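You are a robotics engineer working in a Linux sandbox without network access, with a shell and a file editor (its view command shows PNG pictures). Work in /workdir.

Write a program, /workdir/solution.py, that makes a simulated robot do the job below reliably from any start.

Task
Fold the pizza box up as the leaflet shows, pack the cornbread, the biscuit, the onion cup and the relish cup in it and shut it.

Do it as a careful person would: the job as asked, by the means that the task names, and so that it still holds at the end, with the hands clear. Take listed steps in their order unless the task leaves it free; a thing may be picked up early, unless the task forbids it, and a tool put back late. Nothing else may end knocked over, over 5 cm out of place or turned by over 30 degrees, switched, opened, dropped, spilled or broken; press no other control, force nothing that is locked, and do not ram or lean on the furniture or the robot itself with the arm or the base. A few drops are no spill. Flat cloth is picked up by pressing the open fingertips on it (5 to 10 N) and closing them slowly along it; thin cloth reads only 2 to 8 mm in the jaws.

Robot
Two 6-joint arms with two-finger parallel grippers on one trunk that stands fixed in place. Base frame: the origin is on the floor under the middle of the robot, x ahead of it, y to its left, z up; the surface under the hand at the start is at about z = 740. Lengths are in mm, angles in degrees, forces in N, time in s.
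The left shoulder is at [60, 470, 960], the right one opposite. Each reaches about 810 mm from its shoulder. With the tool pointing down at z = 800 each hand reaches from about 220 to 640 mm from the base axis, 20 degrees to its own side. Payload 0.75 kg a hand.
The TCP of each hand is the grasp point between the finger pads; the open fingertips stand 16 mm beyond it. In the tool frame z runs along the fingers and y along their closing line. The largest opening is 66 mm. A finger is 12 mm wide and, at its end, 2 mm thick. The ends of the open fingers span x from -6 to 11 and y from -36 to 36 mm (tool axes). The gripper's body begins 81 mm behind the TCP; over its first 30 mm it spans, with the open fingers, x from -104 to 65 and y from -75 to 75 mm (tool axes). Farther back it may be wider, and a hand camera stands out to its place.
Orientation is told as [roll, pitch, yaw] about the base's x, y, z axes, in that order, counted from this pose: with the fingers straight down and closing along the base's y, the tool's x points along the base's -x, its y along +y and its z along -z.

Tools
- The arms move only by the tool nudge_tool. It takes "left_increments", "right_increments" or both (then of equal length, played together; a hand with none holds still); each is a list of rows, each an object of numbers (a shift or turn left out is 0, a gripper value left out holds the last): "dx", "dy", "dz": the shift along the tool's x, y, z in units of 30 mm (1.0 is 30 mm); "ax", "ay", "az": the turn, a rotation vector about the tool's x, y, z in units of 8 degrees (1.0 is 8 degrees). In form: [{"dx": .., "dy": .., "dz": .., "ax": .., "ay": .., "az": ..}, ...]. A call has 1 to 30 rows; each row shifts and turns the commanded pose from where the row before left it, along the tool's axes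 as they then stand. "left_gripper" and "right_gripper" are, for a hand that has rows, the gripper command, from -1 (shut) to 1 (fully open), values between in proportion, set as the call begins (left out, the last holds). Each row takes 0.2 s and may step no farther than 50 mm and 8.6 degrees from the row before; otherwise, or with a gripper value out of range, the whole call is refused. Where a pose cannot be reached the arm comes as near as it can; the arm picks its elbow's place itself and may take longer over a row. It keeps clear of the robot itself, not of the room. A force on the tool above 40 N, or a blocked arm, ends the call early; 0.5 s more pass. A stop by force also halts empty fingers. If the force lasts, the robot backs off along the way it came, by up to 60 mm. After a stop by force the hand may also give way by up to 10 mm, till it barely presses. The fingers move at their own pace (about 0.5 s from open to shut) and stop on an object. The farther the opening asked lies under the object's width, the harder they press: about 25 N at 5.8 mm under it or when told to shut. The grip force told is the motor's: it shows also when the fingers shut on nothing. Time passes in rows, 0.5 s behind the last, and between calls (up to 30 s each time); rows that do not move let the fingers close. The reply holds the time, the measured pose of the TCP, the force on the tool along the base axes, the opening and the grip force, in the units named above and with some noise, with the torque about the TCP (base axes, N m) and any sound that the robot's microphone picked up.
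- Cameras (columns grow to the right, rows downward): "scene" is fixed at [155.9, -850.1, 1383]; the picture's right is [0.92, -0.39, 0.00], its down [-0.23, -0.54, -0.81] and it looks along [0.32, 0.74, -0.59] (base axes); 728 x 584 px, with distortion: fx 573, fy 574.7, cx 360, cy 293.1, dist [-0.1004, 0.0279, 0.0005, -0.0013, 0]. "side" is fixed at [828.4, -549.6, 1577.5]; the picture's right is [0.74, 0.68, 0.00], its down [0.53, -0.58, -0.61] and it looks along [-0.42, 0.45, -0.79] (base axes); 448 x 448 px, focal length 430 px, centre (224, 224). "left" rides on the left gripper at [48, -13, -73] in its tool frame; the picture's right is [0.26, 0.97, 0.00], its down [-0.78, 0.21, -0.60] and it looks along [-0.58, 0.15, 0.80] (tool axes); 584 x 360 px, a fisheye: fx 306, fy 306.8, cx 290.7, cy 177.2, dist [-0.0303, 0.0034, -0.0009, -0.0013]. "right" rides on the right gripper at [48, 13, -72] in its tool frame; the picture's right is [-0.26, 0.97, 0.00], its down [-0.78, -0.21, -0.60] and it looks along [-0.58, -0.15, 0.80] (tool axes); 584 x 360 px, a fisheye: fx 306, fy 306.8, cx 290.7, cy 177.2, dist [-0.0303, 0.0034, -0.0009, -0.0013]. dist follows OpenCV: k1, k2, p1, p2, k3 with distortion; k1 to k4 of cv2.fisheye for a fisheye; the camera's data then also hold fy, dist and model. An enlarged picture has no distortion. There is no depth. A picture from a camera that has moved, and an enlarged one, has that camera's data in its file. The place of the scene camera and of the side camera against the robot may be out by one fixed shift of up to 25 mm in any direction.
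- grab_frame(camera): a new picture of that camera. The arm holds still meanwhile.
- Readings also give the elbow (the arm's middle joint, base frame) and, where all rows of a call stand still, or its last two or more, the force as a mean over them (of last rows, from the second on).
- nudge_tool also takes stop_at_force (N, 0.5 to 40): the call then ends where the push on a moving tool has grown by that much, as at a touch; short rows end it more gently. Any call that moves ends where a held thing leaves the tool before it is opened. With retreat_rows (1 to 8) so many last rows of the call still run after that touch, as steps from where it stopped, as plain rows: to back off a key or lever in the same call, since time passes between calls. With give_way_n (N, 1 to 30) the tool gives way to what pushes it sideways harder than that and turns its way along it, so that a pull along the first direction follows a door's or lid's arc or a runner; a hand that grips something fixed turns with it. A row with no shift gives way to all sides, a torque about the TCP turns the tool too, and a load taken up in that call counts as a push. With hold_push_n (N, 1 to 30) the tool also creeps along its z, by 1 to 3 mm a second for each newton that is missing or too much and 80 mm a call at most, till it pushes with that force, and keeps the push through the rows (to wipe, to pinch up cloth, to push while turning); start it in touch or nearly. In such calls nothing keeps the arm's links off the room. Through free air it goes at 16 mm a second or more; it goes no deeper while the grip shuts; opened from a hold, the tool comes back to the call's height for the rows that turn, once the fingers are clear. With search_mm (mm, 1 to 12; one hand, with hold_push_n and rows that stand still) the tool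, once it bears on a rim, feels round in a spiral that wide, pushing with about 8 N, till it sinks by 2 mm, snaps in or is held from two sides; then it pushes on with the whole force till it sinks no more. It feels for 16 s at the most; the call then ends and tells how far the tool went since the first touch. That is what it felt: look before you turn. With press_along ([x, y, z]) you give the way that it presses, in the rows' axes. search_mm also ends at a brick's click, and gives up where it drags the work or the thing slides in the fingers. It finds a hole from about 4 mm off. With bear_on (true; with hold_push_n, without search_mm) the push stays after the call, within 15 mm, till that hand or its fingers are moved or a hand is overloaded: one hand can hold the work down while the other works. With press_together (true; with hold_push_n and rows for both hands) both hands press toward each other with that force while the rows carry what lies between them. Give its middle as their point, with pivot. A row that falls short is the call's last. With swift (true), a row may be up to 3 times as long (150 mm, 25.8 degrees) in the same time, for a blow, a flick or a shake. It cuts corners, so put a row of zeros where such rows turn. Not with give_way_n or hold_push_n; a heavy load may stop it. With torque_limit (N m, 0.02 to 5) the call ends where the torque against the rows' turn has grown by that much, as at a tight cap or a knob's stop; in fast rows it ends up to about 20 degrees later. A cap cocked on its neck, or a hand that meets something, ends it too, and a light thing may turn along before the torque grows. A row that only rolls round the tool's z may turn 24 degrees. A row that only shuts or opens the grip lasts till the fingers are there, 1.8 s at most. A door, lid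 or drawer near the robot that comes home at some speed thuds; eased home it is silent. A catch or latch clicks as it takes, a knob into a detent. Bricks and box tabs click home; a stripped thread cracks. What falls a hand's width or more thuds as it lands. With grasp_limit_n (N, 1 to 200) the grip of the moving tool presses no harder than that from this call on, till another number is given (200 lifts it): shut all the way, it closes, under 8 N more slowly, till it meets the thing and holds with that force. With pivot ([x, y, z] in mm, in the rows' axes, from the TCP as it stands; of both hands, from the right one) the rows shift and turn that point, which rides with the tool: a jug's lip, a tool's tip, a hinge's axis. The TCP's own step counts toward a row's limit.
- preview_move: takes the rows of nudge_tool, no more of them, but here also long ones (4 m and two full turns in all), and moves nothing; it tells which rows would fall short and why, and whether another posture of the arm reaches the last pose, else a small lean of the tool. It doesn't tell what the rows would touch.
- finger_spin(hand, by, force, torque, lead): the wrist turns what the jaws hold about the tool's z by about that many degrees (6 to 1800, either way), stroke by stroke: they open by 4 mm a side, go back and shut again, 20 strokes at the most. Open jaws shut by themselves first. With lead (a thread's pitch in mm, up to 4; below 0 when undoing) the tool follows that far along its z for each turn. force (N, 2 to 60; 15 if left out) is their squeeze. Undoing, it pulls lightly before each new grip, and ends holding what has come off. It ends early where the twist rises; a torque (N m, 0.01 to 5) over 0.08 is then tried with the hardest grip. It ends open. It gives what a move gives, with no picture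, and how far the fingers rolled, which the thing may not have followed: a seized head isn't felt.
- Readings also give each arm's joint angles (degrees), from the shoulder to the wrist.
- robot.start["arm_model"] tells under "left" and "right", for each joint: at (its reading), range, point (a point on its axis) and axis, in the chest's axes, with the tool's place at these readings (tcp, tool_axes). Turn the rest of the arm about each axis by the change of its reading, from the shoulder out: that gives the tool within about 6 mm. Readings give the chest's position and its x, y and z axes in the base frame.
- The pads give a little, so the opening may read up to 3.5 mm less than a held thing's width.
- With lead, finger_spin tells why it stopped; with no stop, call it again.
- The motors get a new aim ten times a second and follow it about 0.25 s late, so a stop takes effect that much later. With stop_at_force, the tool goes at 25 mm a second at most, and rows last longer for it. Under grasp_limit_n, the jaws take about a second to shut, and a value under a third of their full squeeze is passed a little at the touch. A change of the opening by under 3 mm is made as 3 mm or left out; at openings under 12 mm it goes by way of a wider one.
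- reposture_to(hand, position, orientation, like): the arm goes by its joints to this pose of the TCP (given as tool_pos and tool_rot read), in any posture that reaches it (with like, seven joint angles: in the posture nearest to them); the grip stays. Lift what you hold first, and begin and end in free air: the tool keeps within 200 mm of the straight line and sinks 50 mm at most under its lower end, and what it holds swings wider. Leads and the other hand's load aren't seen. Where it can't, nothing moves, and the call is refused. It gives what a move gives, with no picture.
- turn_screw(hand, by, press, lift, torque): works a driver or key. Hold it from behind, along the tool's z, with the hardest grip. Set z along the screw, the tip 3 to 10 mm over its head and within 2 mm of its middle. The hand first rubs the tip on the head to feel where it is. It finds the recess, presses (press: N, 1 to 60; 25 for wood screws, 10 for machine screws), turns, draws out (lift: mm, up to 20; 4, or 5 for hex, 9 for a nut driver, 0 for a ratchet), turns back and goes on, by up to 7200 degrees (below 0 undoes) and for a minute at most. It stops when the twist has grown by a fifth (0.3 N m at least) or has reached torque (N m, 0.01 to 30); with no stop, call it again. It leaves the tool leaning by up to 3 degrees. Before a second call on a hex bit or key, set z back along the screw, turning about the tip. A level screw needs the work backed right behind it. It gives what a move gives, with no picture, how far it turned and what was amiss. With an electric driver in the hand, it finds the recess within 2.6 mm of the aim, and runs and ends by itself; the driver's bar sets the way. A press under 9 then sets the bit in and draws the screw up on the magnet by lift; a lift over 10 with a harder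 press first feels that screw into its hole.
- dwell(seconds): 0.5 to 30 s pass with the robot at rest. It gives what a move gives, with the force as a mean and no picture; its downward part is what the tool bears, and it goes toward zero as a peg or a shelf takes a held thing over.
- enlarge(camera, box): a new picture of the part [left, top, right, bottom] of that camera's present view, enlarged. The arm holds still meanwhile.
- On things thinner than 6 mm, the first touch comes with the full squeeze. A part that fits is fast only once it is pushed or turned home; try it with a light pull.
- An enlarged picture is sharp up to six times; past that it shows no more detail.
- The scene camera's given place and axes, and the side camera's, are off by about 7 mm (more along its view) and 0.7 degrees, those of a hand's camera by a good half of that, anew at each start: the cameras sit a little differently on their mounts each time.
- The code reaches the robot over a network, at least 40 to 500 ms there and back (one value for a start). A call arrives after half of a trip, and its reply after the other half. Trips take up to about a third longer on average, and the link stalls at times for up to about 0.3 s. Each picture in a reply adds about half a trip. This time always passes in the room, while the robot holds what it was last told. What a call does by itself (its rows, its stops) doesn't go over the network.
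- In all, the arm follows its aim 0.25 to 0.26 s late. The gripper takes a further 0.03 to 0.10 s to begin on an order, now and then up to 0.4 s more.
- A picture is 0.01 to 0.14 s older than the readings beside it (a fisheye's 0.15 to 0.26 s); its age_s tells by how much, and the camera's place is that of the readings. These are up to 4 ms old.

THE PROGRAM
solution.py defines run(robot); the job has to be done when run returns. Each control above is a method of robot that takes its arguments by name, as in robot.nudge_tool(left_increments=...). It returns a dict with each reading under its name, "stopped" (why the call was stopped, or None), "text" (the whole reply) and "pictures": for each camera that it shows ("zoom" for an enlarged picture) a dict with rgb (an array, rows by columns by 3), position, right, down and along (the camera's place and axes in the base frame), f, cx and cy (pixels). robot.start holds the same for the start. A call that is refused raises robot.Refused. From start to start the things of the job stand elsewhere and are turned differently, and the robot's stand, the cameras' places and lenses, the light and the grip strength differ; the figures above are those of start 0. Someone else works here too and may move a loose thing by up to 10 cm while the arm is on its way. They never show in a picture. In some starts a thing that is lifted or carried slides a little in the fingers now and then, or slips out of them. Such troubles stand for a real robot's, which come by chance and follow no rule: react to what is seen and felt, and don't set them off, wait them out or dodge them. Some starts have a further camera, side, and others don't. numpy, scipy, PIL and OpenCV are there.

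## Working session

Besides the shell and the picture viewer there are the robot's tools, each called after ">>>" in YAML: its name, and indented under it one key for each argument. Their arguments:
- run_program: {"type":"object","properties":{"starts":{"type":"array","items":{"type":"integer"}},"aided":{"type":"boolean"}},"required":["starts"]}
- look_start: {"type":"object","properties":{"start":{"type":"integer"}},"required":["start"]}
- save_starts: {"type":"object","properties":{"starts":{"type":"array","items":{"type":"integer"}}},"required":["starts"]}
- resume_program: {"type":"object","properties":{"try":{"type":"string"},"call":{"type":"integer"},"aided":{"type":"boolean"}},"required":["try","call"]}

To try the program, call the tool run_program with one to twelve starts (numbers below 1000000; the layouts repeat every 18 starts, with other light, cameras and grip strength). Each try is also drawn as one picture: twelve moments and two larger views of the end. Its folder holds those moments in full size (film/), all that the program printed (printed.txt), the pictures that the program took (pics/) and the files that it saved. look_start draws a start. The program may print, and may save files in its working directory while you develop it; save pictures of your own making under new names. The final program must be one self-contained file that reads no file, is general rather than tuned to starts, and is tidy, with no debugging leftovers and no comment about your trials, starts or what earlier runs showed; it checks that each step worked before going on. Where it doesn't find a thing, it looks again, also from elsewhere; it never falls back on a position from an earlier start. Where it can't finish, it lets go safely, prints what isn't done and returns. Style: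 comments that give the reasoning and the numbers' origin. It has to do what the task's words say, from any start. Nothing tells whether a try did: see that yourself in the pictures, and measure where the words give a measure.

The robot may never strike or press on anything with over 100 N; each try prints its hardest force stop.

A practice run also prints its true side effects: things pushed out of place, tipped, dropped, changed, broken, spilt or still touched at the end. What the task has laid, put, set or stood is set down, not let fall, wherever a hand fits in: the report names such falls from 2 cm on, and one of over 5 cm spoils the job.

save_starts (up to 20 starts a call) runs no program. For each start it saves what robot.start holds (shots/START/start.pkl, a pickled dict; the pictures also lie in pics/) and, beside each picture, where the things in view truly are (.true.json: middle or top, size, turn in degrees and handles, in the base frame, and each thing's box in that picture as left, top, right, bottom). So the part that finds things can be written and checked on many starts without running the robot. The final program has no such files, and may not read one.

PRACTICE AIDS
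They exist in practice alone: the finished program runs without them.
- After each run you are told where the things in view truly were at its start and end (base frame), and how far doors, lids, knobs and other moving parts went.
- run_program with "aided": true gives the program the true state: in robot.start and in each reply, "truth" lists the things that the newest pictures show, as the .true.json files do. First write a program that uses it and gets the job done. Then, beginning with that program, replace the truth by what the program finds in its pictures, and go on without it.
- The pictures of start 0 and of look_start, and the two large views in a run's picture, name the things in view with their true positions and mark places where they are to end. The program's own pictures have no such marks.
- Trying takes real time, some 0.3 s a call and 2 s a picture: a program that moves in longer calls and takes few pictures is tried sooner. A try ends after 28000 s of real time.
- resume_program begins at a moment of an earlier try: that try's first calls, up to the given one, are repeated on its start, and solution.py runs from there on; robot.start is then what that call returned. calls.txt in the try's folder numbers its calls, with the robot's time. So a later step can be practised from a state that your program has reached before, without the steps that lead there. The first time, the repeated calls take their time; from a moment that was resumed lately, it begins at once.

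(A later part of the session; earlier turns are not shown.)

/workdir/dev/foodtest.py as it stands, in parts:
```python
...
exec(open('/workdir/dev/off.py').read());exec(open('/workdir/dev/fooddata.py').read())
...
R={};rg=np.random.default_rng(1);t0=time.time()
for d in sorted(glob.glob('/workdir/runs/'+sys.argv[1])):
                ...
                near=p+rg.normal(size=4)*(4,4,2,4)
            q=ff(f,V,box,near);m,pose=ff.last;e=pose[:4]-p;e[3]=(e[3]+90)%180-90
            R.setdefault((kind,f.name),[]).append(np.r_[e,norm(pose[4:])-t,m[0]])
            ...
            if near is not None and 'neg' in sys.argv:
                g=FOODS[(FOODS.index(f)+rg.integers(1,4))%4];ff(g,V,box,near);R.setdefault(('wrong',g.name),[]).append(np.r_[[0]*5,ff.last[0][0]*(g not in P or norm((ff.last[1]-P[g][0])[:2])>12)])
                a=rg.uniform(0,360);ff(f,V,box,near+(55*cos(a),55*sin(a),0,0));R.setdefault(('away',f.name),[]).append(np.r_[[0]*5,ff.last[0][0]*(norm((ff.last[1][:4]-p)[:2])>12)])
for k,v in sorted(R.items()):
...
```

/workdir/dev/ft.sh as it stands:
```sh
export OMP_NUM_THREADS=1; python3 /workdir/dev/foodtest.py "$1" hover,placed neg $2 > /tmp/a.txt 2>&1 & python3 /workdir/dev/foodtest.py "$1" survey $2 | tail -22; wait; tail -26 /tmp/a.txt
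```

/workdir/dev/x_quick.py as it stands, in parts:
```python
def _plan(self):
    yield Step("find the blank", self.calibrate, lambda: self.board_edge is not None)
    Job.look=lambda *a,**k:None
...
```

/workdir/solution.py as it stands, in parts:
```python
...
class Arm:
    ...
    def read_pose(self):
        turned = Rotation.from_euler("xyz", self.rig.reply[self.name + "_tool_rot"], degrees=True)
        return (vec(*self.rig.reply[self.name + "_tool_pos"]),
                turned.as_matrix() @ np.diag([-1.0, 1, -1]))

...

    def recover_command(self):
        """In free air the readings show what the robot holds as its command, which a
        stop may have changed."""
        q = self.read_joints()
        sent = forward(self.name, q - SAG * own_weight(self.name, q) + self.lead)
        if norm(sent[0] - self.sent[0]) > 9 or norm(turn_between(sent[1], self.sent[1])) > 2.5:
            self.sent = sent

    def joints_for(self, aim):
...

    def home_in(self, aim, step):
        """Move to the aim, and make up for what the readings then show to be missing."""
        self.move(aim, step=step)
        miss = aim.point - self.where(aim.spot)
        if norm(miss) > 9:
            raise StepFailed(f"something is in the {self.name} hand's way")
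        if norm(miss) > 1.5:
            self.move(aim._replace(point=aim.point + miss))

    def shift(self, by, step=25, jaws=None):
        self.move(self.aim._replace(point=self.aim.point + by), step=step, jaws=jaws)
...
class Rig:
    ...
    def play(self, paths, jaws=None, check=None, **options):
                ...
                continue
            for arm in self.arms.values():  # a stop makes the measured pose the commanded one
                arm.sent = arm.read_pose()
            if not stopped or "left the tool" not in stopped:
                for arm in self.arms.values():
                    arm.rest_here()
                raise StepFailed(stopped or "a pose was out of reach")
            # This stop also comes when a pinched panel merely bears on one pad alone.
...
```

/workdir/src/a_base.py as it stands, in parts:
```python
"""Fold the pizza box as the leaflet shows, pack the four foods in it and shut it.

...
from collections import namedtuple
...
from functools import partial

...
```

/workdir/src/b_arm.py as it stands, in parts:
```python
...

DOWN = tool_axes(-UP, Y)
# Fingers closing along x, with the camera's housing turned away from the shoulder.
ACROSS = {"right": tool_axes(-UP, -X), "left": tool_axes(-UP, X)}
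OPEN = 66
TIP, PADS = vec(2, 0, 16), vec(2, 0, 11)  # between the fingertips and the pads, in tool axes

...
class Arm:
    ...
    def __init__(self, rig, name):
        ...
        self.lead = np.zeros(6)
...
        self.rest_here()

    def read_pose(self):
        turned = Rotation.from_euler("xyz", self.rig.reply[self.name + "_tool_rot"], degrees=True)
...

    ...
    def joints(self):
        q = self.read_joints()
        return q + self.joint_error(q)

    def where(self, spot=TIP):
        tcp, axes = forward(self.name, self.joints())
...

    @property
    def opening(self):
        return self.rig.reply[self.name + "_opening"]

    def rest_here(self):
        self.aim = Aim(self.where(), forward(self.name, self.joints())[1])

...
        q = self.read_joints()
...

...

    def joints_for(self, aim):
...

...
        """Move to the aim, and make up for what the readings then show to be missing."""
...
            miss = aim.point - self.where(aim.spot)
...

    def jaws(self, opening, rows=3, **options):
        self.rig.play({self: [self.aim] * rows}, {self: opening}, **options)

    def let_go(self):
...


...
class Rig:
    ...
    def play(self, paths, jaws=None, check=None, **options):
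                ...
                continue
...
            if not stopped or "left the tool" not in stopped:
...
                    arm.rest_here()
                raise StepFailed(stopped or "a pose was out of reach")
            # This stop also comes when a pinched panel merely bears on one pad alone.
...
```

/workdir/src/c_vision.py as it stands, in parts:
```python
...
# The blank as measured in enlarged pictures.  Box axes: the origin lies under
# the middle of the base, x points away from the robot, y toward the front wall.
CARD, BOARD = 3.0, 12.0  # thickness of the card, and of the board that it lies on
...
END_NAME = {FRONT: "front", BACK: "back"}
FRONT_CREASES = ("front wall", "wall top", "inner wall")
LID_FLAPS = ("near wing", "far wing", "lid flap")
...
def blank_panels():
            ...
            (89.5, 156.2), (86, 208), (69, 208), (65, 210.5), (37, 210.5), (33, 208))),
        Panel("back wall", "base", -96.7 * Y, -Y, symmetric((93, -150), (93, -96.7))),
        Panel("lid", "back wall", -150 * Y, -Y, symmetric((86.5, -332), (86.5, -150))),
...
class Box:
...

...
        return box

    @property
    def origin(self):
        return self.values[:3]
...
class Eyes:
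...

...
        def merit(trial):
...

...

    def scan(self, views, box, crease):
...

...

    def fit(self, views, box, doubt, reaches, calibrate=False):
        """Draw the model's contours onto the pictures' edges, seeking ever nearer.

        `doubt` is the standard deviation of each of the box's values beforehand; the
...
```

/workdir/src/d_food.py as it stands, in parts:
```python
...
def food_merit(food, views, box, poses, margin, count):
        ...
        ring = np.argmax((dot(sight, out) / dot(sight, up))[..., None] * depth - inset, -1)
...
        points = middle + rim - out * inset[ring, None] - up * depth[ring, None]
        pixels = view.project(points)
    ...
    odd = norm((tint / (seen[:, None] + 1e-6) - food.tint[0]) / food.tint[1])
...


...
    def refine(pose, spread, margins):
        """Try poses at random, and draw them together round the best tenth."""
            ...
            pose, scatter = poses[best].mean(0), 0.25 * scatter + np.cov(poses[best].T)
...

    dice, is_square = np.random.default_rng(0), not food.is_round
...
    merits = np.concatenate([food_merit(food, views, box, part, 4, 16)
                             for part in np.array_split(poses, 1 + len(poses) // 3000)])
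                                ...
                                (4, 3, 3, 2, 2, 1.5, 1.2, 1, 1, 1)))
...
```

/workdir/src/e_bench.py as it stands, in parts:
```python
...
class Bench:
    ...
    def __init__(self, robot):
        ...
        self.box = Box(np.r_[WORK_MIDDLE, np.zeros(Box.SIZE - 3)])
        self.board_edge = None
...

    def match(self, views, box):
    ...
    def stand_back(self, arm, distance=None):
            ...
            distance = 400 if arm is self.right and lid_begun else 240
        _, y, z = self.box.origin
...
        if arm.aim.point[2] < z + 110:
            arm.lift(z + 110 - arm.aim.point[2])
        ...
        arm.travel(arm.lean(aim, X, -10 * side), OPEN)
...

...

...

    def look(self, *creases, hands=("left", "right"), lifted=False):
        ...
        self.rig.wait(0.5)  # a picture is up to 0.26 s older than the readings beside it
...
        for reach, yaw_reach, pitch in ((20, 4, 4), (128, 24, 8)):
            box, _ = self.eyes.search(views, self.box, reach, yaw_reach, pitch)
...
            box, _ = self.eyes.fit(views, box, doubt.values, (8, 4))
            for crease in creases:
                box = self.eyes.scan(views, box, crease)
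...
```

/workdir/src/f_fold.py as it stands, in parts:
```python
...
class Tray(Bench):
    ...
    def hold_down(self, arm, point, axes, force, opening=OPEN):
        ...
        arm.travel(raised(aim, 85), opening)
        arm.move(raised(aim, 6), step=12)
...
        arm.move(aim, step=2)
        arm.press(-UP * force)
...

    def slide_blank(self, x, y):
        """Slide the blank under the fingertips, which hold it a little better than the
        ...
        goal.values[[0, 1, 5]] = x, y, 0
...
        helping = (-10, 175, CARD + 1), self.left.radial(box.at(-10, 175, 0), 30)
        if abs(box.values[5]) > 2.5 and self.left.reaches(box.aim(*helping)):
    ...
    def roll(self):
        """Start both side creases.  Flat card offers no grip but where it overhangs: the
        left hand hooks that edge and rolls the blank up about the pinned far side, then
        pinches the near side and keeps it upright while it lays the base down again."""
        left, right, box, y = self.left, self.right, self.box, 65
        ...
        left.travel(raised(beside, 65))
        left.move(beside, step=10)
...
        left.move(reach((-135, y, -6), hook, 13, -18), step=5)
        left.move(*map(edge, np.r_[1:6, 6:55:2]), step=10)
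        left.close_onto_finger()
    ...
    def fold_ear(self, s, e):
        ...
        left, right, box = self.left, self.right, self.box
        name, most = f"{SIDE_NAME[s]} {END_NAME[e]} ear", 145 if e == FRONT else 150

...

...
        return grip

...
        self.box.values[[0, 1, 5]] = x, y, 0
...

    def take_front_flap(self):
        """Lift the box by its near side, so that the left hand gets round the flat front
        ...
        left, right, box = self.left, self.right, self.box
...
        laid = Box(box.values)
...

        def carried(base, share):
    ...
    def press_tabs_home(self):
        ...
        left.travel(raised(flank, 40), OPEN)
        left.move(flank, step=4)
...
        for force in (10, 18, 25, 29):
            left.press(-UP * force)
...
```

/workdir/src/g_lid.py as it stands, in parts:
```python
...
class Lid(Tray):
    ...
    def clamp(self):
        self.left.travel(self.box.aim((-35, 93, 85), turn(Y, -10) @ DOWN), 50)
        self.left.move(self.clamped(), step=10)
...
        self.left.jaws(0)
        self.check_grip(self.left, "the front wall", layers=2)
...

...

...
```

```bash
cd /workdir && python3 - <<'E'
exec(open('/workdir/dev/sub.py').read())
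sub('/workdir/src/b_arm.py',
'''        q = self.read_joints()
        self.sent = forward(name, q - SAG * own_weight(name, q))
        self.rest_here()
''','''        self.guess_command()
        self.rest_here()
''',
'''turned.as_matrix() @ np.diag([-1.0, 1, -1]))''','''turned.as_matrix() @ DOWN)''',
'''        return (vec(*self.rig.reply[self.name + "_tool_pos"]),
                turned.as_matrix() @ DOWN)''','''        return vec(*self.rig.reply[self.name + "_tool_pos"]), turned.as_matrix() @ DOWN''',
'''OPEN = 66
''','''DOWN = tool_axes(-UP, Y)
# Fingers closing along x, with the camera's housing turned away from the shoulder.
ACROSS = {"right": tool_axes(-UP, -X), "left": tool_axes(-UP, X)}
OPEN = 66
''',
'''    def recover_command(self):
        """In free air the readings show what the robot holds as its command, which a
        stop may have changed."""
        q = self.read_joints()
        sent = forward(self.name, q - SAG * own_weight(self.name, q) + self.lead)
        if norm(sent[0] - self.sent[0]) > 9 or norm(turn_between(sent[1], self.sent[1])) > 2.5:
            self.sent = sent
''','''    def guess_command(self):
        """Rows count from the commanded pose, which is not told.  At the start and after
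        a stop it is about the measured one less the sag."""
        q = self.read_joints()
        self.sent, self.is_guessed = forward(self.name, q - SAG * own_weight(self.name, q)), True

    def confirm_command(self):
        """Make that guess true by commanding it outright, which takes free air."""
        if self.is_guessed:
            turned = Rotation.from_matrix(self.sent[1] @ DOWN.T).as_euler("xyz", degrees=True)
            with suppress(self.rig.robot.Refused):
                self.rig.call("reposture_to", hand=self.name, position=self.sent[0].tolist(),
                              orientation=turned.tolist(),
                              like=self.rig.reply[self.name + "_joint angles"])
                self.is_guessed = False
''',
'''        self.move(aim, step=step)
        miss = aim.point - self.where(aim.spot)
        if norm(miss) > 9:
            raise StepFailed(f"something is in the {self.name} hand's way")
        if norm(miss) > 1.5:
            self.move(aim._replace(point=aim.point + miss))
''','''        self.move(aim, step=step)
        for _ in range(2):
            miss = aim.point - self.where(aim.spot)
            if norm(miss) > 13:
                raise StepFailed(f"something is in the {self.name} hand's way")
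            if norm(miss) > 2.5:
                self.shift(0.6 * miss)  # with friction made up for, the whole would overshoot
''',
'''            for arm in self.arms.values():  # a stop makes the measured pose the commanded one
                arm.sent = arm.read_pose()
            if not stopped or "left the tool" not in stopped:
                for arm in self.arms.values():
                    arm.rest_here()
''','''            halted = [arm for name, arm in self.arms.items()
                      if stopped or name + " hand out of reach" in self.reply["text"]]
            for arm in halted:
                arm.guess_command()
            if not stopped or "left the tool" not in stopped:
                for arm in halted:
                    arm.rest_here()
''',
'''    def jaws(self, opening, rows=3, **options):
        self.rig.play({self: [self.aim] * rows}, {self: opening}, **options)
''','''    def jaws(self, opening, rows=3, **options):
        self.rig.play({self: [self.aim] * rows}, {self: opening}, **options)

    def let_go(self):
        if self.opening < 27:
            self.press(ZERO)
            self.jaws(48)
''')
sub('/workdir/src/a_base.py','from functools','from contextlib import suppress\nfrom functools')
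sub('/workdir/src/e_bench.py',
'''DOWN = tool_axes(-UP, Y)
# Fingers closing along x, with the camera's housing turned away from the shoulder.
ACROSS = {"right": tool_axes(-UP, -X), "left": tool_axes(-UP, X)}

''','',
'''        self.board_edge = None
''','''        self.board_edge = None
        self.wary = True  # whether a mere glance may break off a step
''',
'''        _, y, z = self.box.origin
''','''        _, y, z = self.box.origin
        arm.let_go()
''','arm.recover_command()\n','''arm.confirm_command()

    def glance(self, *hands):
        return [self.eyes.view(camera) for camera in (*self.rig.fixed_cameras, *hands)]

    def check_still(self, arm):
        """Someone may have moved the box while the hand was on its way to it."""
        if self.wary:
            views = self.glance(arm.name)
            here, elsewhere = (self.eyes.search(views, self.box, reach, yaw_reach, 8)[1]
                               for reach, yaw_reach in ((8, 8 / 3), (104, 16)))
            if elsewhere > 1.25 * here + 5:
                raise StepFailed("the box has been moved")
''',
'''        views = [self.eyes.view(camera) for camera in (*self.rig.fixed_cameras, *hands)]
        fits = []
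''','''        views, fits = self.glance(*hands), []
''',
'''            box, _ = self.eyes.fit(views, box, doubt.values, (8, 4))
''','''            if "lid" in creases:
                box = self.eyes.scan_lid(views, box)
            box, _ = self.eyes.fit(views, box, doubt.values, (8, 4))
''')
sub('/workdir/src/c_vision.py',
'''    def scan(self, views, box, crease):
        """The box with this crease at the angle where most of the contour meets edges."""
        def merit(trial):
            met, seen = self.agreement(views, trial, 2.5)
            return met.sum() - 0.5 * seen.sum() - abs(trial[crease] - box[crease]) / 30

        trials = [Box(box.values) for _ in range(30)]
        for k, trial in enumerate(trials):
            trial[crease] = 4 * k
        return max([box] + trials, key=merit)
''','''    def best_fold(self, views, box, folds, reach):
        """The box as it is or with one of these sets of angles: whichever meets most edges."""
        def merit(trial):
            met, seen = self.agreement(views, trial, reach)
            return met.sum() - 0.5 * seen.sum() - norm(trial.values - box.values) / 30

        return max([box] + [box.folded(fold) for fold in folds], key=merit)

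    def scan(self, views, box, crease):
        return self.best_fold(views, box, [{crease: a} for a in range(0, 120, 4)], 2.5)

    def scan_lid(self, views, box):
        """The lid hangs on two creases, which have to be sought together."""
        return self.best_fold(views, box, [{"back wall": a, "lid": b} for a in range(8, 90, 10)
                                           for b in range(0, 96, 5)], 5)
''','''    @property
    def origin(self):''','''    def folded(self, angles):
        box = Box(self.values)
        for crease, angle in angles.items():
            box[crease] = angle
        return box

    @property
    def origin(self):''')
sub('/workdir/src/f_fold.py',
'''        arm.move(raised(aim, 6), step=12)
''','''        arm.move(raised(aim, 6), step=12)
        self.check_still(arm)
''',
'''        holds = {self.right: ((-10, -120, CARD + 1), turn(Y, -10) @ DOWN)}
''','''        ears_in = max(box["near back ear"], box["far back ear"]) > 30  # then keep behind them
        holds = {self.right: ((-10, -165 if ears_in else -120, CARD + 1), turn(Y, -10) @ DOWN)}
''',
'''        left.move(beside, step=10)
''','''        left.move(beside, step=10)
        self.check_still(left)
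''',
'''    def take_front_flap(self):''','''    def pinch_near_side(self):
        """Gives the grip's point and axes, in box axes."""
        grip = on_side(NEAR, 15, 80, 31), turn(Y, -10) @ ACROSS["right"]
        self.right.travel(raised(self.box.aim(*grip), 70), 40)
        self.right.move(self.box.aim(*grip), step=10)
        self.check_still(self.right)
        self.right.jaws(0)
        self.check_grip(self.right, "the near side")
        return grip

    def slide_by_side(self, x, y):
        grip = self.pinch_near_side()
        self.box.values[[0, 1, 5]] = x, y, 0
        self.right.move(self.box.aim(*grip), step=8)

    def take_front_flap(self):''',
'''        grip, axes = on_side(NEAR, 15, 80, 31), turn(Y, -10) @ ACROSS["right"]
        laid = Box(box.values)
        laid.values[[0, 1, 5]] = max(385, self.edge_x(-250) + 65), -120, 0
''','''        grip, axes = self.pinch_near_side()
        laid = Box(box.values)
        laid.values[[0, 1, 5]] = *self.front_place, 0
''',
'''        right.travel(raised(carried(box, 0), 70), 40)
        right.move(carried(box, 0), step=10)
        right.jaws(0)
        self.check_grip(right, "the near side")
        try:''','''        try:''',
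'''    def slide_blank(self''','''    @property
    def front_place(self):
        """Where the left hand reaches the front wall best, with the lid on the board."""
        return max(385, self.edge_x(-250) + 65), -120

    def slide_blank(self''',
'''        left.move(flank, step=4)
''','''        left.move(flank, step=4)
        self.check_still(left)
''')
sub('/workdir/src/g_lid.py',
'''        self.left.move(self.clamped(), step=10)
        self.left.jaws(0)''','''        self.left.move(self.clamped(), step=10)
        self.check_still(self.left)
        self.left.jaws(0)''',
'''            right.move(at(first, flip, 90, 50))
''','''            ways_out = [at(first, flip, back, back / 2) for back in (90, 75, 60, 45)]
            right.move(next(filter(right.reaches, ways_out), ways_out[-1]))
''',
'''        self.left.press(ZERO)
        self.left.jaws(50)
        self.box[name] = 93''','''        self.left.let_go()
        self.box[name] = 93''',
'''    def slide_box(self, x, y):''','''    def slide_by_front(self, x, y):''',
'''step=8)
        self.left.jaws(50)
''','''step=8)
''',
'''        """An ear that sticks out over the back wall's crease would jam that wall.  The
        open fingers span the gap between the ears and push both in with their flanks."""
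        def at(y, z):
            return self.box.aim((0, y, z), turn(X, 20) @ ACROSS["right"])

        self.right.travel(at(-130, 90), OPEN)
        self.right.move(at(-130, 18), step=10)
        self.right.move(at(-74, 18), at(-74, 18), at(-105, 18), step=4)
        self.right.move(at(-130, 110))
''','''        """An ear that sticks out over the back wall's crease would jam that wall, so the
        shut fingers push each of them some 20 degrees past square with their flank."""
        def at(s, y, z):
            return self.box.aim((s * 46, y, z), turn(X, 20) @ ACROSS["right"])

        self.right.travel(at(FAR, -128, 90), 0)
        for s in (FAR, NEAR):
            self.right.move(at(s, -128, 22), step=10)
            self.right.move(at(s, -85, 22), at(s, -85, 22), at(s, -128, 22), step=5)
        self.right.move(at(NEAR, -128, 110))
''',
'''        self.push_lid(under, (48, 0, 13, 125), (85, 7, 40, 125), (91, 28, 50, 125))
        self.rig.wait(SETTING_TIME)
        self.push_lid((91, 28, 50, 125), (85, 7, 40, 125), (48, 0, 13, 150), (28, 0, 13, 165))
        right.move(self.leave_lid((28, 0, 13, 165)))
        left.press(ZERO)
        left.jaws(50)
        self.box["back wall"], self.box["lid"] = 40, 12
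''','''        stages = [(48, 0, 13, 125), (85, 7, 40, 125), (91, 28, 50, 125)]
        self.push_lid(under, stages[0])
        # By now the back wall stands at 38 degrees, or at 20 if an ear jams it.  Going on
        # would then bend the lid's crease so far that the wings would foul the ears.
        self.box = self.eyes.scan_lid(self.glance("right"), self.box)
        if self.box["back wall"] > 27 or not self.wary:
            self.push_lid(*stages)
            self.rig.wait(SETTING_TIME)
            self.push_lid(*stages[:0:-1], (48, 0, 13, 150))
            self.box["back wall"], self.box["lid"] = 39, 12
        self.push_lid((48, 0, 13, 150), (28, 0, 13, 165))
        right.move(self.leave_lid((28, 0, 13, 165)))
        left.let_go()
''',
'''        left.move(fingers(-10, 98, 45), step=3)
''','''        self.check_still(left)
        left.move(fingers(-10, 98, 45), step=3)
''',
'''        left.move(fingers(-32, 81, 66), step=4)
        self.rig.play({right: [self.behind_lid(90, lid, 60, 125) for lid in steps(70, 82, 12)],
                       left: [fingers(-32, y, 66) for y in np.interp(range(12), (6, 11), (81, 87))]})
        left.move(fingers(-32, 160, 90))
        self.push_lid((90, 82, 60, 125), (90, 90, 60, 125))
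''','''        for depth in (79, 75, 72):
            left.move(fingers(-32, depth, 66), step=4)
            if self.sink_flap():
                break
            left.move(fingers(-32, 112, 66), step=6)
            right.move(self.behind_lid(90, 64, 60, 125), self.behind_lid(90, 70, 60, 125), step=5)
        left.move(fingers(-32, 160, 90))
        right.move(self.behind_lid(90, 90, 60, 125), step=3)
''',
'''    def shut_lid(self):''','''    def sink_flap(self):
        """Lower the lid till the fingertips on it are 84 mm high: the flap's edge is then
        a centimetre under the front wall's top.  Tells whether it got there."""
        for lid in range(74, 87, 2):
            self.right.move(self.behind_lid(90, lid, 60, 125), step=2)
            if self.right.where()[2] < self.box.origin[2] + 84:
                return True
        return False

    def shut_lid(self):''')
sub('/workdir/src/d_food.py',
'''        points = middle + rim''','''        if not food.is_round:  # its top's sharp edge shows against its own side, too
            ring[:, ::2] = 0
        points = middle + rim''',
'''    return edge / (seen + 0.4) - 0.06 * odd ** 2 - 0.03 * (norm(poses[:, 4:]) / 15) ** 2
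''','''    # A food stands on the board, in the box or on the pan, tilted if on the pan's rim.
    awry = norm(np.c_[(poses[:, 2] - box.origin[2] - 31) / 9, poses[:, 4:] / 15])
    return edge / (seen + 0.4) - 0.06 * odd ** 2 - 0.03 * awry ** 2
''',
'''def find_food(food, views, box, near=None):
    """The middle of the food's top and its yaw, sought near a place or all over the
    table; None if it is not to be seen."""
''','''def find_food(food, views, box, middle, reach):
    """The likeliest places of the food within `reach` (x, y) of a point, the best first.
    Each is a merit and a place: the middle of the food's top and its yaw."""
''',
'''        return merits[best].mean(), pose
''','''        return merits[best].mean(), pose[:4]
''',
'''    if near is None:
        ranges, z, yaws = np.s_[200:720:6, -260:480:6], box.origin[2] + 33, range(-90, 0, 22)
    else:
        x, y, z, yaw = near
        ranges, yaws = np.s_[x - 21:x + 22:3, y - 21:y + 22:3], (yaw - 15, yaw, yaw + 15)
    poses = np.array([(*place, z, yaw, 0, 0) for place in np.mgrid[ranges].reshape(2, -1).T
                      for yaw in (yaws if is_square else [0])])
''','''    xs, ys = (np.arange(at - half, at + half + 1, 6) for at, half in zip(middle, reach))
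    poses = np.array([(x, y, middle[2], yaw, 0, 0) for x in xs for y in ys
                      for yaw in (range(0, 90, 18) if is_square else [0])])
''',
'''< (25 if near is None else 8)]''','''< 15]''',
'''    merit, pose = max(finds, key=lambda find: find[0])
    find_food.last = sorted([round(float(f[0]), 2) for f in finds])[::-1], pose  # DEV
    return pose[:4] if merit > 0.3 else None
''','''    return sorted(finds, key=lambda find: -find[0])
''')
E
cat > src/h_pack.py <<'E'


# ------------------------------------------------------------------ packing

GENTLE = 3.5  # soft food dents from 7 N on, and the grip overshoots a little at the touch
GRIP_DEPTH = 10  # of the pads under the food's top: the fingertips then clear the pan's rim
CARRY = 72  # takes a food from the board over the front wall with 15 mm to spare
# Where the left hand overlooks its side of the table from, counted from WORK_MIDDLE.
SURVEY = (-40, 160, 170), (50, 330, 170), (-30, 430, 170), (30, 540, 190)


class Packer(Lid):
    """Packs the food with the left hand.  A food's place is its top's middle and its yaw."""

    def __init__(self, robot):
        super().__init__(robot)
        self.places = {}
        self.mistaken = {food: [] for food in FOODS}  # places that a close look ruled out

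    def survey(self):
        """Seek the foods whose place is not known, in the box and out of it."""
        views = []
        for place in SURVEY:
            self.left.travel(self.left.lean(Aim(WORK_MIDDLE + place, ACROSS["left"]), X, 18), OPEN)
            self.rig.wait(0.5)
            views.append(self.eyes.view("left"))
        views += self.glance()
        middle = vec(460, 130, self.box.origin[2] + 33)  # of all that the left hand reaches
        for food in FOODS:
            if food not in self.places:
                for merit, place in find_food(food, views, self.box, middle, (260, 350)):
                    if merit > 0.08 and all(norm(place[:2] - at) > 10 for at in self.mistaken[food]):
                        self.places.setdefault(food, place)

    def find_again(self, food, near):
        """Look from close by, where a food has a merit of 0.25 to 0.8.  Someone may have
        moved it by 10 cm."""
        self.rig.wait(0.5)
        finds = find_food(food, self.glance("left"), self.box, near, (102, 102))
        merit, place = max(((merit - norm((place - near)[:2]) / 1000, place)
                            for merit, place in finds), key=lambda find: find[0])
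        if merit < 0.18:
            raise StepFailed(f"the {food.name} is not where it was")
        place[3] = near[3] + (0 if food.is_round else (place[3] - near[3] + 90) % 180 - 90)
        return place

    def plan_grip(self, food, place):
        """Aims for taking the food and for putting it down, with one tilt, so that it
        stays level.  Of those in reach, the one with most room round the fingers."""
        things = np.vstack([self.box.points(EDGE_OWNER, EDGE_PLACE)] + [
            at[:3] + top_rim(other)[0] @ turn(UP, at[3]).T for other, at in self.places.items()])
        yaws = (np.arange(-90, 121, 10) if food.is_round else
                place[3] % 90 + np.arange(-180, 91, 90))
        options = []
        for yaw in yaws:
            lengthwise = not food.is_round and abs(sin(yaw - place[3])) > 0.5
            for tilt in range(0, 45, 4):
                axes = turn(X, -tilt) @ ACROSS["left"]
                take = Aim(place[:3] - UP * GRIP_DEPTH, turn(UP, yaw) @ axes, PADS)
                put = self.box.aim((*food.slot, CARD + food.height - GRIP_DEPTH), axes, PADS)
                if all(self.left.reaches(raised(aim, z)) for aim in (take, put) for z in (0, CARRY)):
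                    merit = min(room(take, things), 10) - tilt / 8 - abs(yaw) / 30 - 3 * lengthwise
                    options.append((merit, take, put))
        if not options:
            raise StepFailed(f"the {food.name} is out of reach")
        return max(options, key=lambda option: option[0])[1:]

    def reach_for(self, food):
        """Go down round the food once it is seen from just above to be still there."""
        if food not in self.places:
            self.survey()
        if food not in self.places:
            raise StepFailed(f"the {food.name} is nowhere to be seen")
        place = self.places.pop(food)
        for _ in range(4):
            take, put = self.plan_grip(food, place)
            self.left.travel(raised(take, CARRY + 10), OPEN)
            self.left.move(raised(take, 40), step=15)
            self.mistaken[food].append(place[:2])
            miss = self.find_again(food, place) - place
            place = place + miss
            if norm(miss[:2]) < 7 and abs(miss[3]) < 10:
                self.mistaken[food].clear()
                take = Aim(take.point + miss[:3], turn(UP, miss[3]) @ take.axes, PADS)
                self.left.home_in(raised(take, 24), 6)
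                lead = self.left.aim.point - raised(take, 24).point
                self.left.home_in(take, 8, lead * (1, 1, 0))
                return take, put
            self.left.lift(CARRY - 30)
        raise StepFailed(f"the {food.name} does not keep its place")

    def holds(self, food):
        return self.left.opening > food.width - 12

    def pack(self, food):
        left = self.left

        def check():
            self.rig.wait(0.5)
            if not self.holds(food):
                raise StepFailed(f"the {food.name} is not in the hand")

        take, put = self.reach_for(food)
        left.jaws(0, 8, grasp_limit_n=GENTLE)
        # The food hangs the lower the higher the fingers have really come to lie on it.
        take, put = (raised(aim, left.where(PADS)[2] - take.point[2]) for aim in (take, put))
        height = put.point[2] - CARD + CARRY
        over = [raised(aim, height - aim.point[2]) for aim in (take, put)]
        try:
            check()
            left.move(over[0], *over, check=check)
            left.move(raised(put, 36), step=12, check=check)
            self.check_still(left)
            left.move(put, step=6, check=check)
            check()
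        except StepFailed:
            if self.holds(food):
                left.move(raised(left.aim, height - left.aim.point[2]))
                left.move(over[0], over[0], take, step=15)
            raise
        finally:
            left.jaws(max(food.width, left.opening + 2) + 8, 5)
            left.move(raised(left.aim, 50), step=12, grasp_limit_n=200)
        left.shift(vec(0, 15, 5))  # brings the whole food into the hand's picture
        self.places[food] = self.find_again(food, np.r_[put.point + UP * GRIP_DEPTH, 0])

    def is_packed(self, food):
        if food not in self.places:
            return False
        off = self.places[food][:3] - self.box.at(*food.slot, CARD + food.height)
        return norm(off[:2]) < 15 and abs(off[2]) < 9
E
python3 - <<'E'
exec(open('/workdir/dev/sub.py').read())
sub('/workdir/src/b_arm.py','''    def home_in(self, aim, step):
        """Move to the aim, and make up for what the readings then show to be missing."""
        self.move(aim, step=step)
''','''    def home_in(self, aim, step, lead=ZERO):
        """Move to the aim, and make up for what the readings then show to be missing."""
        self.move(aim._replace(point=aim.point + lead), step=step)
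''')
E
cat > src/j_job.py <<'E'


# ------------------------------------------------------------------ the job

# `creases` are those that the step may leave at any angle; `first` is a step that
# puts the box where this one needs it.
Step = namedtuple("Step", "name act is_done creases first", defaults=((), None))
TRIES = 4


class Job(Packer):
    def bent(self, least, *creases):
        return all(self.box[crease] > least for crease in creases)

    def fold(self, name, act, least, creases, first):
        return Step(name, act, partial(self.bent, least, *creases), creases, first)

    def shift(self, act, x, y, slack):
        """The step that slides the box to a place, unless it is within `slack` (x, y, yaw)."""
        return Step("slide the box into place", partial(act, x, y), lambda: np.all(
            np.abs(self.box.values[[0, 1, 5]] - (x, y, 0)) < slack))

    def is_shut(self):
        # A flap that was left outside would lie flat on a wall's top and prop the lid up.
        return abs(self.box["back wall"] + self.box["lid"] - 182) < 5 and self.bent(45, *LID_FLAPS)

    def plan(self):
        """The leaflet's steps in their order.  The places are where both arms reach."""
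        yield Step("find the blank", self.calibrate, lambda: self.board_edge is not None)
        # To be hooked, the blank has to overhang the board by 6 mm or more.
        x = min(402, self.edge_x(-140) + HALF_WIDTH + WALL - 12)
        yield self.fold("start the sides", self.roll, 10, ["far side", "near side"],
                        self.shift(self.slide_blank, x, -205, (5, 15, 4)))
        in_reach = partial(self.shift, self.slide_blank, 388, -205)
        yield Step("lay the lid flat", self.flatten_back, lambda: self.box["back wall"] < 3)
        for s, slack in ((FAR, 22), (NEAR, 13)):
            side = SIDE_NAME[s] + " side"
            yield self.fold("raise the " + side, partial(self.raise_side, s), 70, [side],
                            in_reach((slack, 15, 5)))
        for e, s in ((BACK, NEAR), (BACK, FAR), (FRONT, NEAR), (FRONT, FAR)):
            ear = f"{SIDE_NAME[s]} {END_NAME[e]} ear"
            yield self.fold("fold in the " + ear, partial(self.fold_ear, s, e), 72, [ear],
                            in_reach((15, 15, 6)))
        yield Step("crease the front wall", self.crease_front,
                   lambda: self.box["wall top"] + self.box["inner wall"] > 35,
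                   ["front wall", "inner wall"])
        yield Step("roll the inner wall into its slots", self.roll_inner_wall,
                   lambda: self.rig.clicks > 0 and self.bent(84, "front wall"),
                   ["front wall", "inner wall"],
                   self.shift(self.slide_by_side, *self.front_place, (22, 15, 6)))
        in_reach = self.shift(self.slide_by_front, *self.front_place, (22, 22, 7))
        yield self.fold("bend up the lid's flaps", self.bend_lid_flaps, 60, LID_FLAPS, in_reach)
        for s in (FAR, NEAR):
            wing = SIDE_NAME[s] + " wing"
            yield self.fold(f"set the {wing} upright", partial(self.overbend_wing, s), 84, [wing],
                            in_reach)
        by_food = partial(self.shift, self.slide_by_front, max(380, self.edge_x(-60) + 60), -58)
        yield self.fold("crease the back wall", self.crease_back, 30, ["back wall", "lid"],
                        by_food((12, 12, 4)))
        for food in FOODS:
            yield Step("pack the " + food.name, partial(self.pack, food),
                       partial(self.is_packed, food), first=by_food((25, 20, 12)))
        yield Step("shut the lid", self.shut_lid, self.is_shut, ["back wall", "lid", *LID_FLAPS],
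                   by_food((25, 20, 12)))

    def clear_hands(self):
        self.stand_back(self.right)
        self.stand_back(self.left)

    def take_stock(self, creases):
        """Stand back and look; if the box is not made out, look from elsewhere."""
        for distance in (None, 330, 200):
            try:
                self.stand_back(self.right)
                self.stand_back(self.left, distance)
                return self.look(*creases)
            except StepFailed as trouble:
                print(f"Trouble (look at the box): {trouble}")
        raise StepFailed("lost sight of the box")

    def do(self, step):
        """Act, stand back and look, till the step is seen to be done."""
        for attempt in range(TRIES):
            if step.is_done():
                return
            if step.first:
                self.do(step.first)
            self.wary = attempt < TRIES - 1
            try:
                step.act()
            except StepFailed as trouble:
                print(f"Trouble ({step.name}): {trouble}")
                self.right.let_go()
                self.left.let_go()
            if self.board_edge is not None:
                self.take_stock(step.creases)
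        if not step.is_done():
            raise StepFailed(f"could not {step.name}")
E
python3 - <<'E'
exec(open('/workdir/dev/sub.py').read())
sub('/workdir/dev/foodtest.py',"q=find_food(f,V,box,near);m,pose=find_food.last;","q=ff(f,V,box,near);m,pose=ff.last;",
"find_food(g,V,box,near)","ff(g,V,box,near)","np.r_[[0]*5,find_food.last[0][0]])","np.r_[[0]*5,ff.last[0][0]*(g not in P or norm((ff.last[1]-P[g][0])[:2])>12)])","find_food(f,V,box,near+","ff(f,V,box,near+","find_food.last[0][0]*(norm((find_food.last[1][:4]-p)[:2])>8)","ff.last[0][0]*(norm((ff.last[1][:4]-p)[:2])>12)",
"R={};","""def ff(f,V,box,near):
    F=find_food(f,V,box,*((vec(460,130,box.origin[2]+33),(260,350)) if near is None else (near,(102,102))))
    if near is not None: F=sorted([(m-norm((p-near)[:2])/1000,p) for m,p in F],key=lambda a:-a[0])
    ff.last=[round(float(m),2) for m,_ in F],F[0][1];return F[0][1] if F[0][0]>(.08 if near is None else .18) else None
R={};""")
E
timeout 570 sh dev/ft.sh '061*'
```

```text
second biscuit merit 0.03 0.07 0.36
second cornbread merit 0.06 0.37 0.58
second onion cup merit -0.02 0.08 0.46
second relish cup merit -0.06 0.21 0.51
survey biscuit [ 0.5  0.4 -0.2 -0. ] [3.  1.3 2.7 0. ] merit 0.25 0.36 0.49
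survey cornbread [ 1.  -0.5 -1.7  0.1] [2.8 2.3 1.  1.2] merit 0.25 0.46 0.63
survey onion cup [-0.1  1.  -2.4 -0. ] [5.7 1.2 0.7 0. ] merit 0.39 0.55 0.60
survey relish cup [-0.3 -0.6 -2.   0. ] [5.2 2.6 1.8 0. ] merit 0.37 0.51 0.57
time 71
061_start4 631 placed biscuit [38.6 73.6 -2.  -0. ] tilt 0 [] [-0.06, -0.08, -0.12]
away biscuit merit 0.00 0.00 0.00
away cornbread merit 0.00 0.00 0.00
away onion cup merit 0.00 0.00 0.00
away relish cup merit 0.00 0.00 0.00
hover biscuit [-1.5  2.3  0.8 -0. ] [5.4 2.1 2.  0. ] merit 0.46 0.49 0.57
hover cornbread [ 1.  -1.1 -2.4  0.7] [4.6 1.1 0.6 1.2] merit 0.59 0.61 0.64
hover onion cup [-0.7  1.3 -0.5 -0. ] [6.9 1.  1.8 0. ] merit 0.49 0.65 0.73
hover relish cup [-0.2  0.4 -1.6 -0. ] [5.8 1.7 1.1 0. ] merit 0.54 0.64 0.68
placed biscuit [ 1.2  1.8 -0.2 -0. ] [0.9 2.8 1.6 0. ] merit -0.06 0.41 0.47
placed cornbread [ 0.1 -0.7 -1.4  0.2] [2.  1.4 1.4 1. ] merit 0.50 0.54 0.62
placed onion cup [ 0.1  0.1 -0.8  0. ] [2.1 2.6 0.6 0. ] merit 0.53 0.66 0.78
placed relish cup [-0.4  0.2 -1.5  0. ] [1.4 1.2 0.7 0. ] merit 0.58 0.67 0.71
wrong biscuit merit -0.12 0.00 0.01
wrong cornbread merit -0.33 0.00 0.03
wrong onion cup merit -0.14 -0.04 0.06
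wrong relish cup merit -0.18 -0.01 0.09
time 115
```

```bash
cd /workdir && python3 - <<'E'
exec(open('/workdir/dev/off.py').read());exec(open('/workdir/dev/fooddata.py').read())
ims=[];C={}
for d in sorted(glob.glob('runs/06[01]*')):
    for kind,V,P,c in foodsets(d[5:]):
        for f,(p,t) in P.items():
            if kind!='survey' and norm((c['at']['left']-p[:3])[:2])<20:
                r,g,b=sample(V[0].colour,V[0].project(top_rim(f)[0][None]/2+p[:3])).mean((0,1))
                C.setdefault((f.name,kind),[]).append((r-b,(r+b)/2-g))
                if f.name=='biscuit' and kind=='placed' and '061' in d: ims.append(V[0].log['file'])
np.set_printoptions(precision=2)
for k,v in sorted(C.items()): print(k,*np.percentile(v,[0,50,100],axis=0).T)
tile(ims,3,440,'pics/t.png')
E
```

```text
('biscuit', 'hover') [0.12 0.24 0.37] [-0.07 -0.05 -0.01]
('biscuit', 'placed') [0.09 0.19 0.27] [-0.07 -0.05 -0.03]
('cornbread', 'hover') [0.55 0.66 0.76] [-0.15 -0.11 -0.05]
('cornbread', 'placed') [0.48 0.69 0.79] [-0.15 -0.11 -0.08]
('onion cup', 'hover') [-0.26 -0.07  0.  ] [0.24 0.28 0.32]
('onion cup', 'placed') [-0.25 -0.06  0.03] [0.24 0.29 0.36]
('relish cup', 'hover') [-0.24 -0.05  0.08] [-0.31 -0.25 -0.08]
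('relish cup', 'placed') [-0.17  0.01  0.09] [-0.32 -0.22 -0.16]
```

View /workdir/pics/t.png

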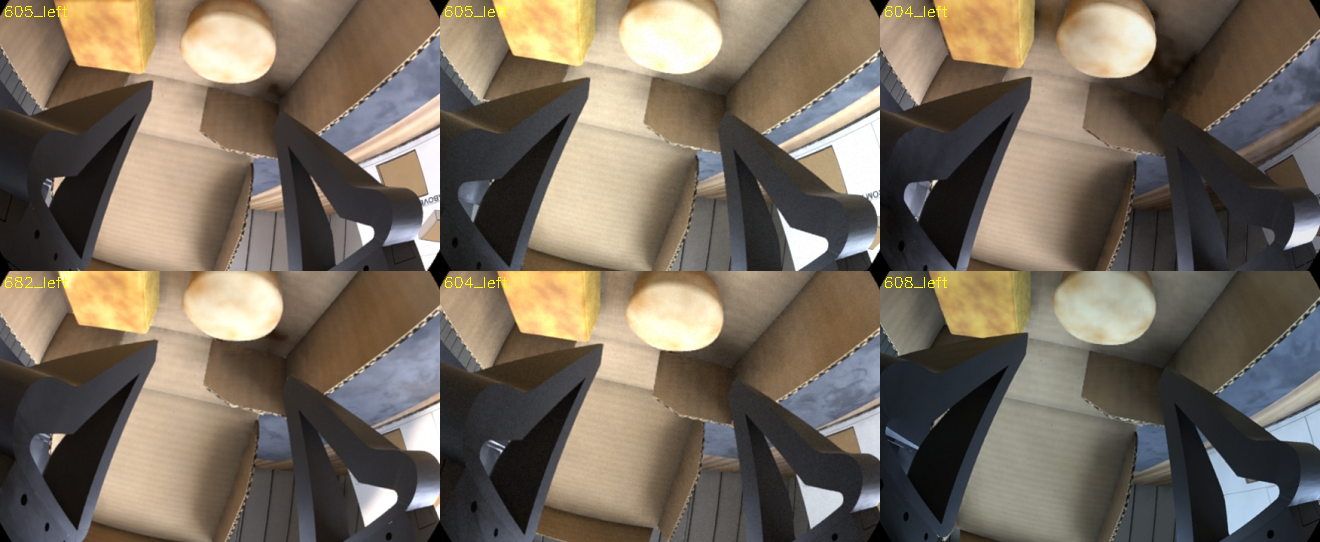

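```bash
cd /workdir && python3 - <<'E'
exec(open('/workdir/dev/off.py').read());exec(open('/workdir/dev/fooddata.py').read())
np.set_printoptions(precision=2)
for kind,V,P,c in foodsets('061_start4'):
    if c['n']==631:
        f=FOODS[1];p=P[f][0];box=Box(c['box'])
        for dz in (-6,0,6):
            poses=np.array([(p[0]+x,p[1]+y,p[2]+dz,0,0,0) for x in range(-102,103,6) for y in range(-102,103,6)])
            m=food_merit(f,V,box,poses,4,16);k=np.argsort(-m)[:5];print(dz,np.isnan(m).sum(),m[k],(poses[k,:2]-p[:2]).tolist())
            print([(round(float(a),2),b-p) for a,b in find_food(f,V,box,p+(0,0,dz,0),(102,102))])
        for dx,dy in ((3,3),(3,0),(0,3),(2,4)): print([(round(float(a),2),(b-p)[:2]) for a,b in find_food(f,V,box,p+(dx,dy,0,0),(102,102))])
        for mg in (4,2,1): print(food_merit(f,V,box,np.array([(p[0]+x,p[1],p[2],0,0,0) for x in range(-6,7)]),mg,32))
E
```

```text
-6 0 [0.24 0.2  0.2  0.18 0.16] [[0.0, -6.0], [0.0, -12.0], [-66.0, 30.0], [-60.0, 30.0], [-72.0, 30.0]]
[(0.39, array([0.  , 1.55, 1.58, 0.  ])), (0.07, array([-74.89,  92.92,   1.02,  -0.  ])), (-0.02, array([-63.48,  35.12,  -1.82,  -0.  ]))]
0 0 [0.22 0.18 0.18 0.13 0.12] [[-6.0, 0.0], [0.0, 0.0], [-48.0, 36.0], [-66.0, 90.0], [-54.0, 36.0]]
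[(0.4, array([-2.82,  3.3 ,  3.89, -0.  ])), (0.06, array([-64.59,  90.91,   0.69,   0.  ])), (-0.01, array([-56.11,  39.03,   0.34,   0.  ]))]
6 0 [0.12 0.12 0.09 0.09 0.08] [[-90.0, -47.999999999999986], [-6.0, 6.0], [-60.0, 90.0], [-66.0, 90.0], [-66.0, 96.0]]
[(0.4, array([-3.11,  3.13,  3.89, -0.  ])), (0.06, array([-64.63,  90.96,   0.76,   0.  ])), (0.04, array([-87.64, -49.11,   5.73,  -0.  ]))]
[(0.4, array([-2.82,  3.43])), (0.13, array([-21.7 ,  -8.97])), (0.07, array([-71.39,  94.26]))]
[(0.4, array([-3.12,  3.35])), (0.02, array([38.4, 74.1])), (-0.02, array([-55.43,  39.79]))]
[(0.4, array([-0.47,  4.05])), (0.02, array([38.4 , 74.23])), (-0.04, array([-69.84,  34.59]))]
[(0.39, array([-0.44,  3.13])), (0.01, array([-95.66,  35.19])), (-0.02, array([-64.23,  35.26]))]
[ 0.21  0.21  0.18  0.16  0.15  0.17  0.14  0.19  0.16  0.06 -0.06 -0.03 -0.05]
[ 0.19  0.15  0.17  0.26  0.29  0.3   0.26  0.17 -0.01 -0.02 -0.06 -0.07 -0.09]
[ 0.12  0.15  0.16  0.25  0.3   0.29  0.22  0.08 -0.02 -0.07 -0.05 -0.05 -0.07]
```

```bash
cd /workdir && python3 - <<'E'
exec(open('/workdir/dev/off.py').read());exec(open('/workdir/dev/fooddata.py').read())
np.set_printoptions(precision=2);D=[];f=FOODS[1]
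for d in sorted(glob.glob('runs/061*'))+['runs/060_start2','runs/060_start9']:
    for kind,V,P,c in foodsets(d[5:]):
        if kind!='survey' and f in P and norm((c['at']['left']-P[f][0][:3])[:2])<20: D.append((kind,V,P[f][0],Box(c['box'])))
for prof in (f.profile,((7,1),(4,3),(2,8),(2,21),(4,26)),((7,1),(4,3),(2.5,6),(1.5,14),(1.5,22),(4,26)),((8,1),(5,3),(3,8),(3,21),(5,26)),((6,1),(3,3),(1.5,7),(1.5,22),(3,26)),((9,1),(5,4),(3,8),(1.5,15),(1.5,22),(4,26))):
    g=f._replace(profile=prof);R={}
    for kind,V,p,box in D:
        m,q=find_food(g,V,box,p,(6,6))[0];R.setdefault(kind,[]).append(np.r_[m,(q-p)[:3]])
    print(prof,*[(np.mean(v,0),np.std(v,0)[1:]) for v in R.values()])
E
```

```text
((6, 2), (2.5, 5), (0.7, 10), (0.7, 21), (3, 26)) (array([ 0.52, -0.15,  1.57,  0.55]), array([3.35, 1.51, 1.52])) (array([0.38, 0.52, 1.19, 0.68]), array([1.62, 2.37, 1.85]))
((7, 1), (4, 3), (2, 8), (2, 21), (4, 26)) (array([ 0.5 , -0.89,  3.52,  2.13]), array([3.08, 1.99, 1.29])) (array([0.36, 1.26, 2.37, 1.9 ]), array([1.35, 2.3 , 1.76]))
((7, 1), (4, 3), (2.5, 6), (1.5, 14), (1.5, 22), (4, 26)) (array([ 0.5 , -0.87,  2.47,  1.4 ]), array([3.1 , 2.21, 1.84])) (array([0.37, 0.91, 2.22, 1.5 ]), array([1.04, 2.92, 1.58]))
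((8, 1), (5, 3), (3, 8), (3, 21), (5, 26)) (array([ 0.47, -2.21,  7.05,  5.84]), array([3.77, 2.84, 1.94])) (array([0.33, 1.81, 1.8 , 2.03]), array([1.75, 4.12, 2.16]))
((6, 1), (3, 3), (1.5, 7), (1.5, 22), (3, 26)) (array([ 0.53, -0.04,  1.26, -0.41]), array([3.44, 1.76, 1.23])) (array([ 0.39,  1.29,  0.98, -0.21]), array([1.57, 1.33, 1.53]))
((9, 1), (5, 4), (3, 8), (1.5, 15), (1.5, 22), (4, 26)) (array([ 0.46, -0.37,  3.76,  4.3 ]), array([3.11, 2.67, 1.48])) (array([0.32, 1.24, 0.97, 2.81]), array([1.9 , 4.48, 2.97]))
```

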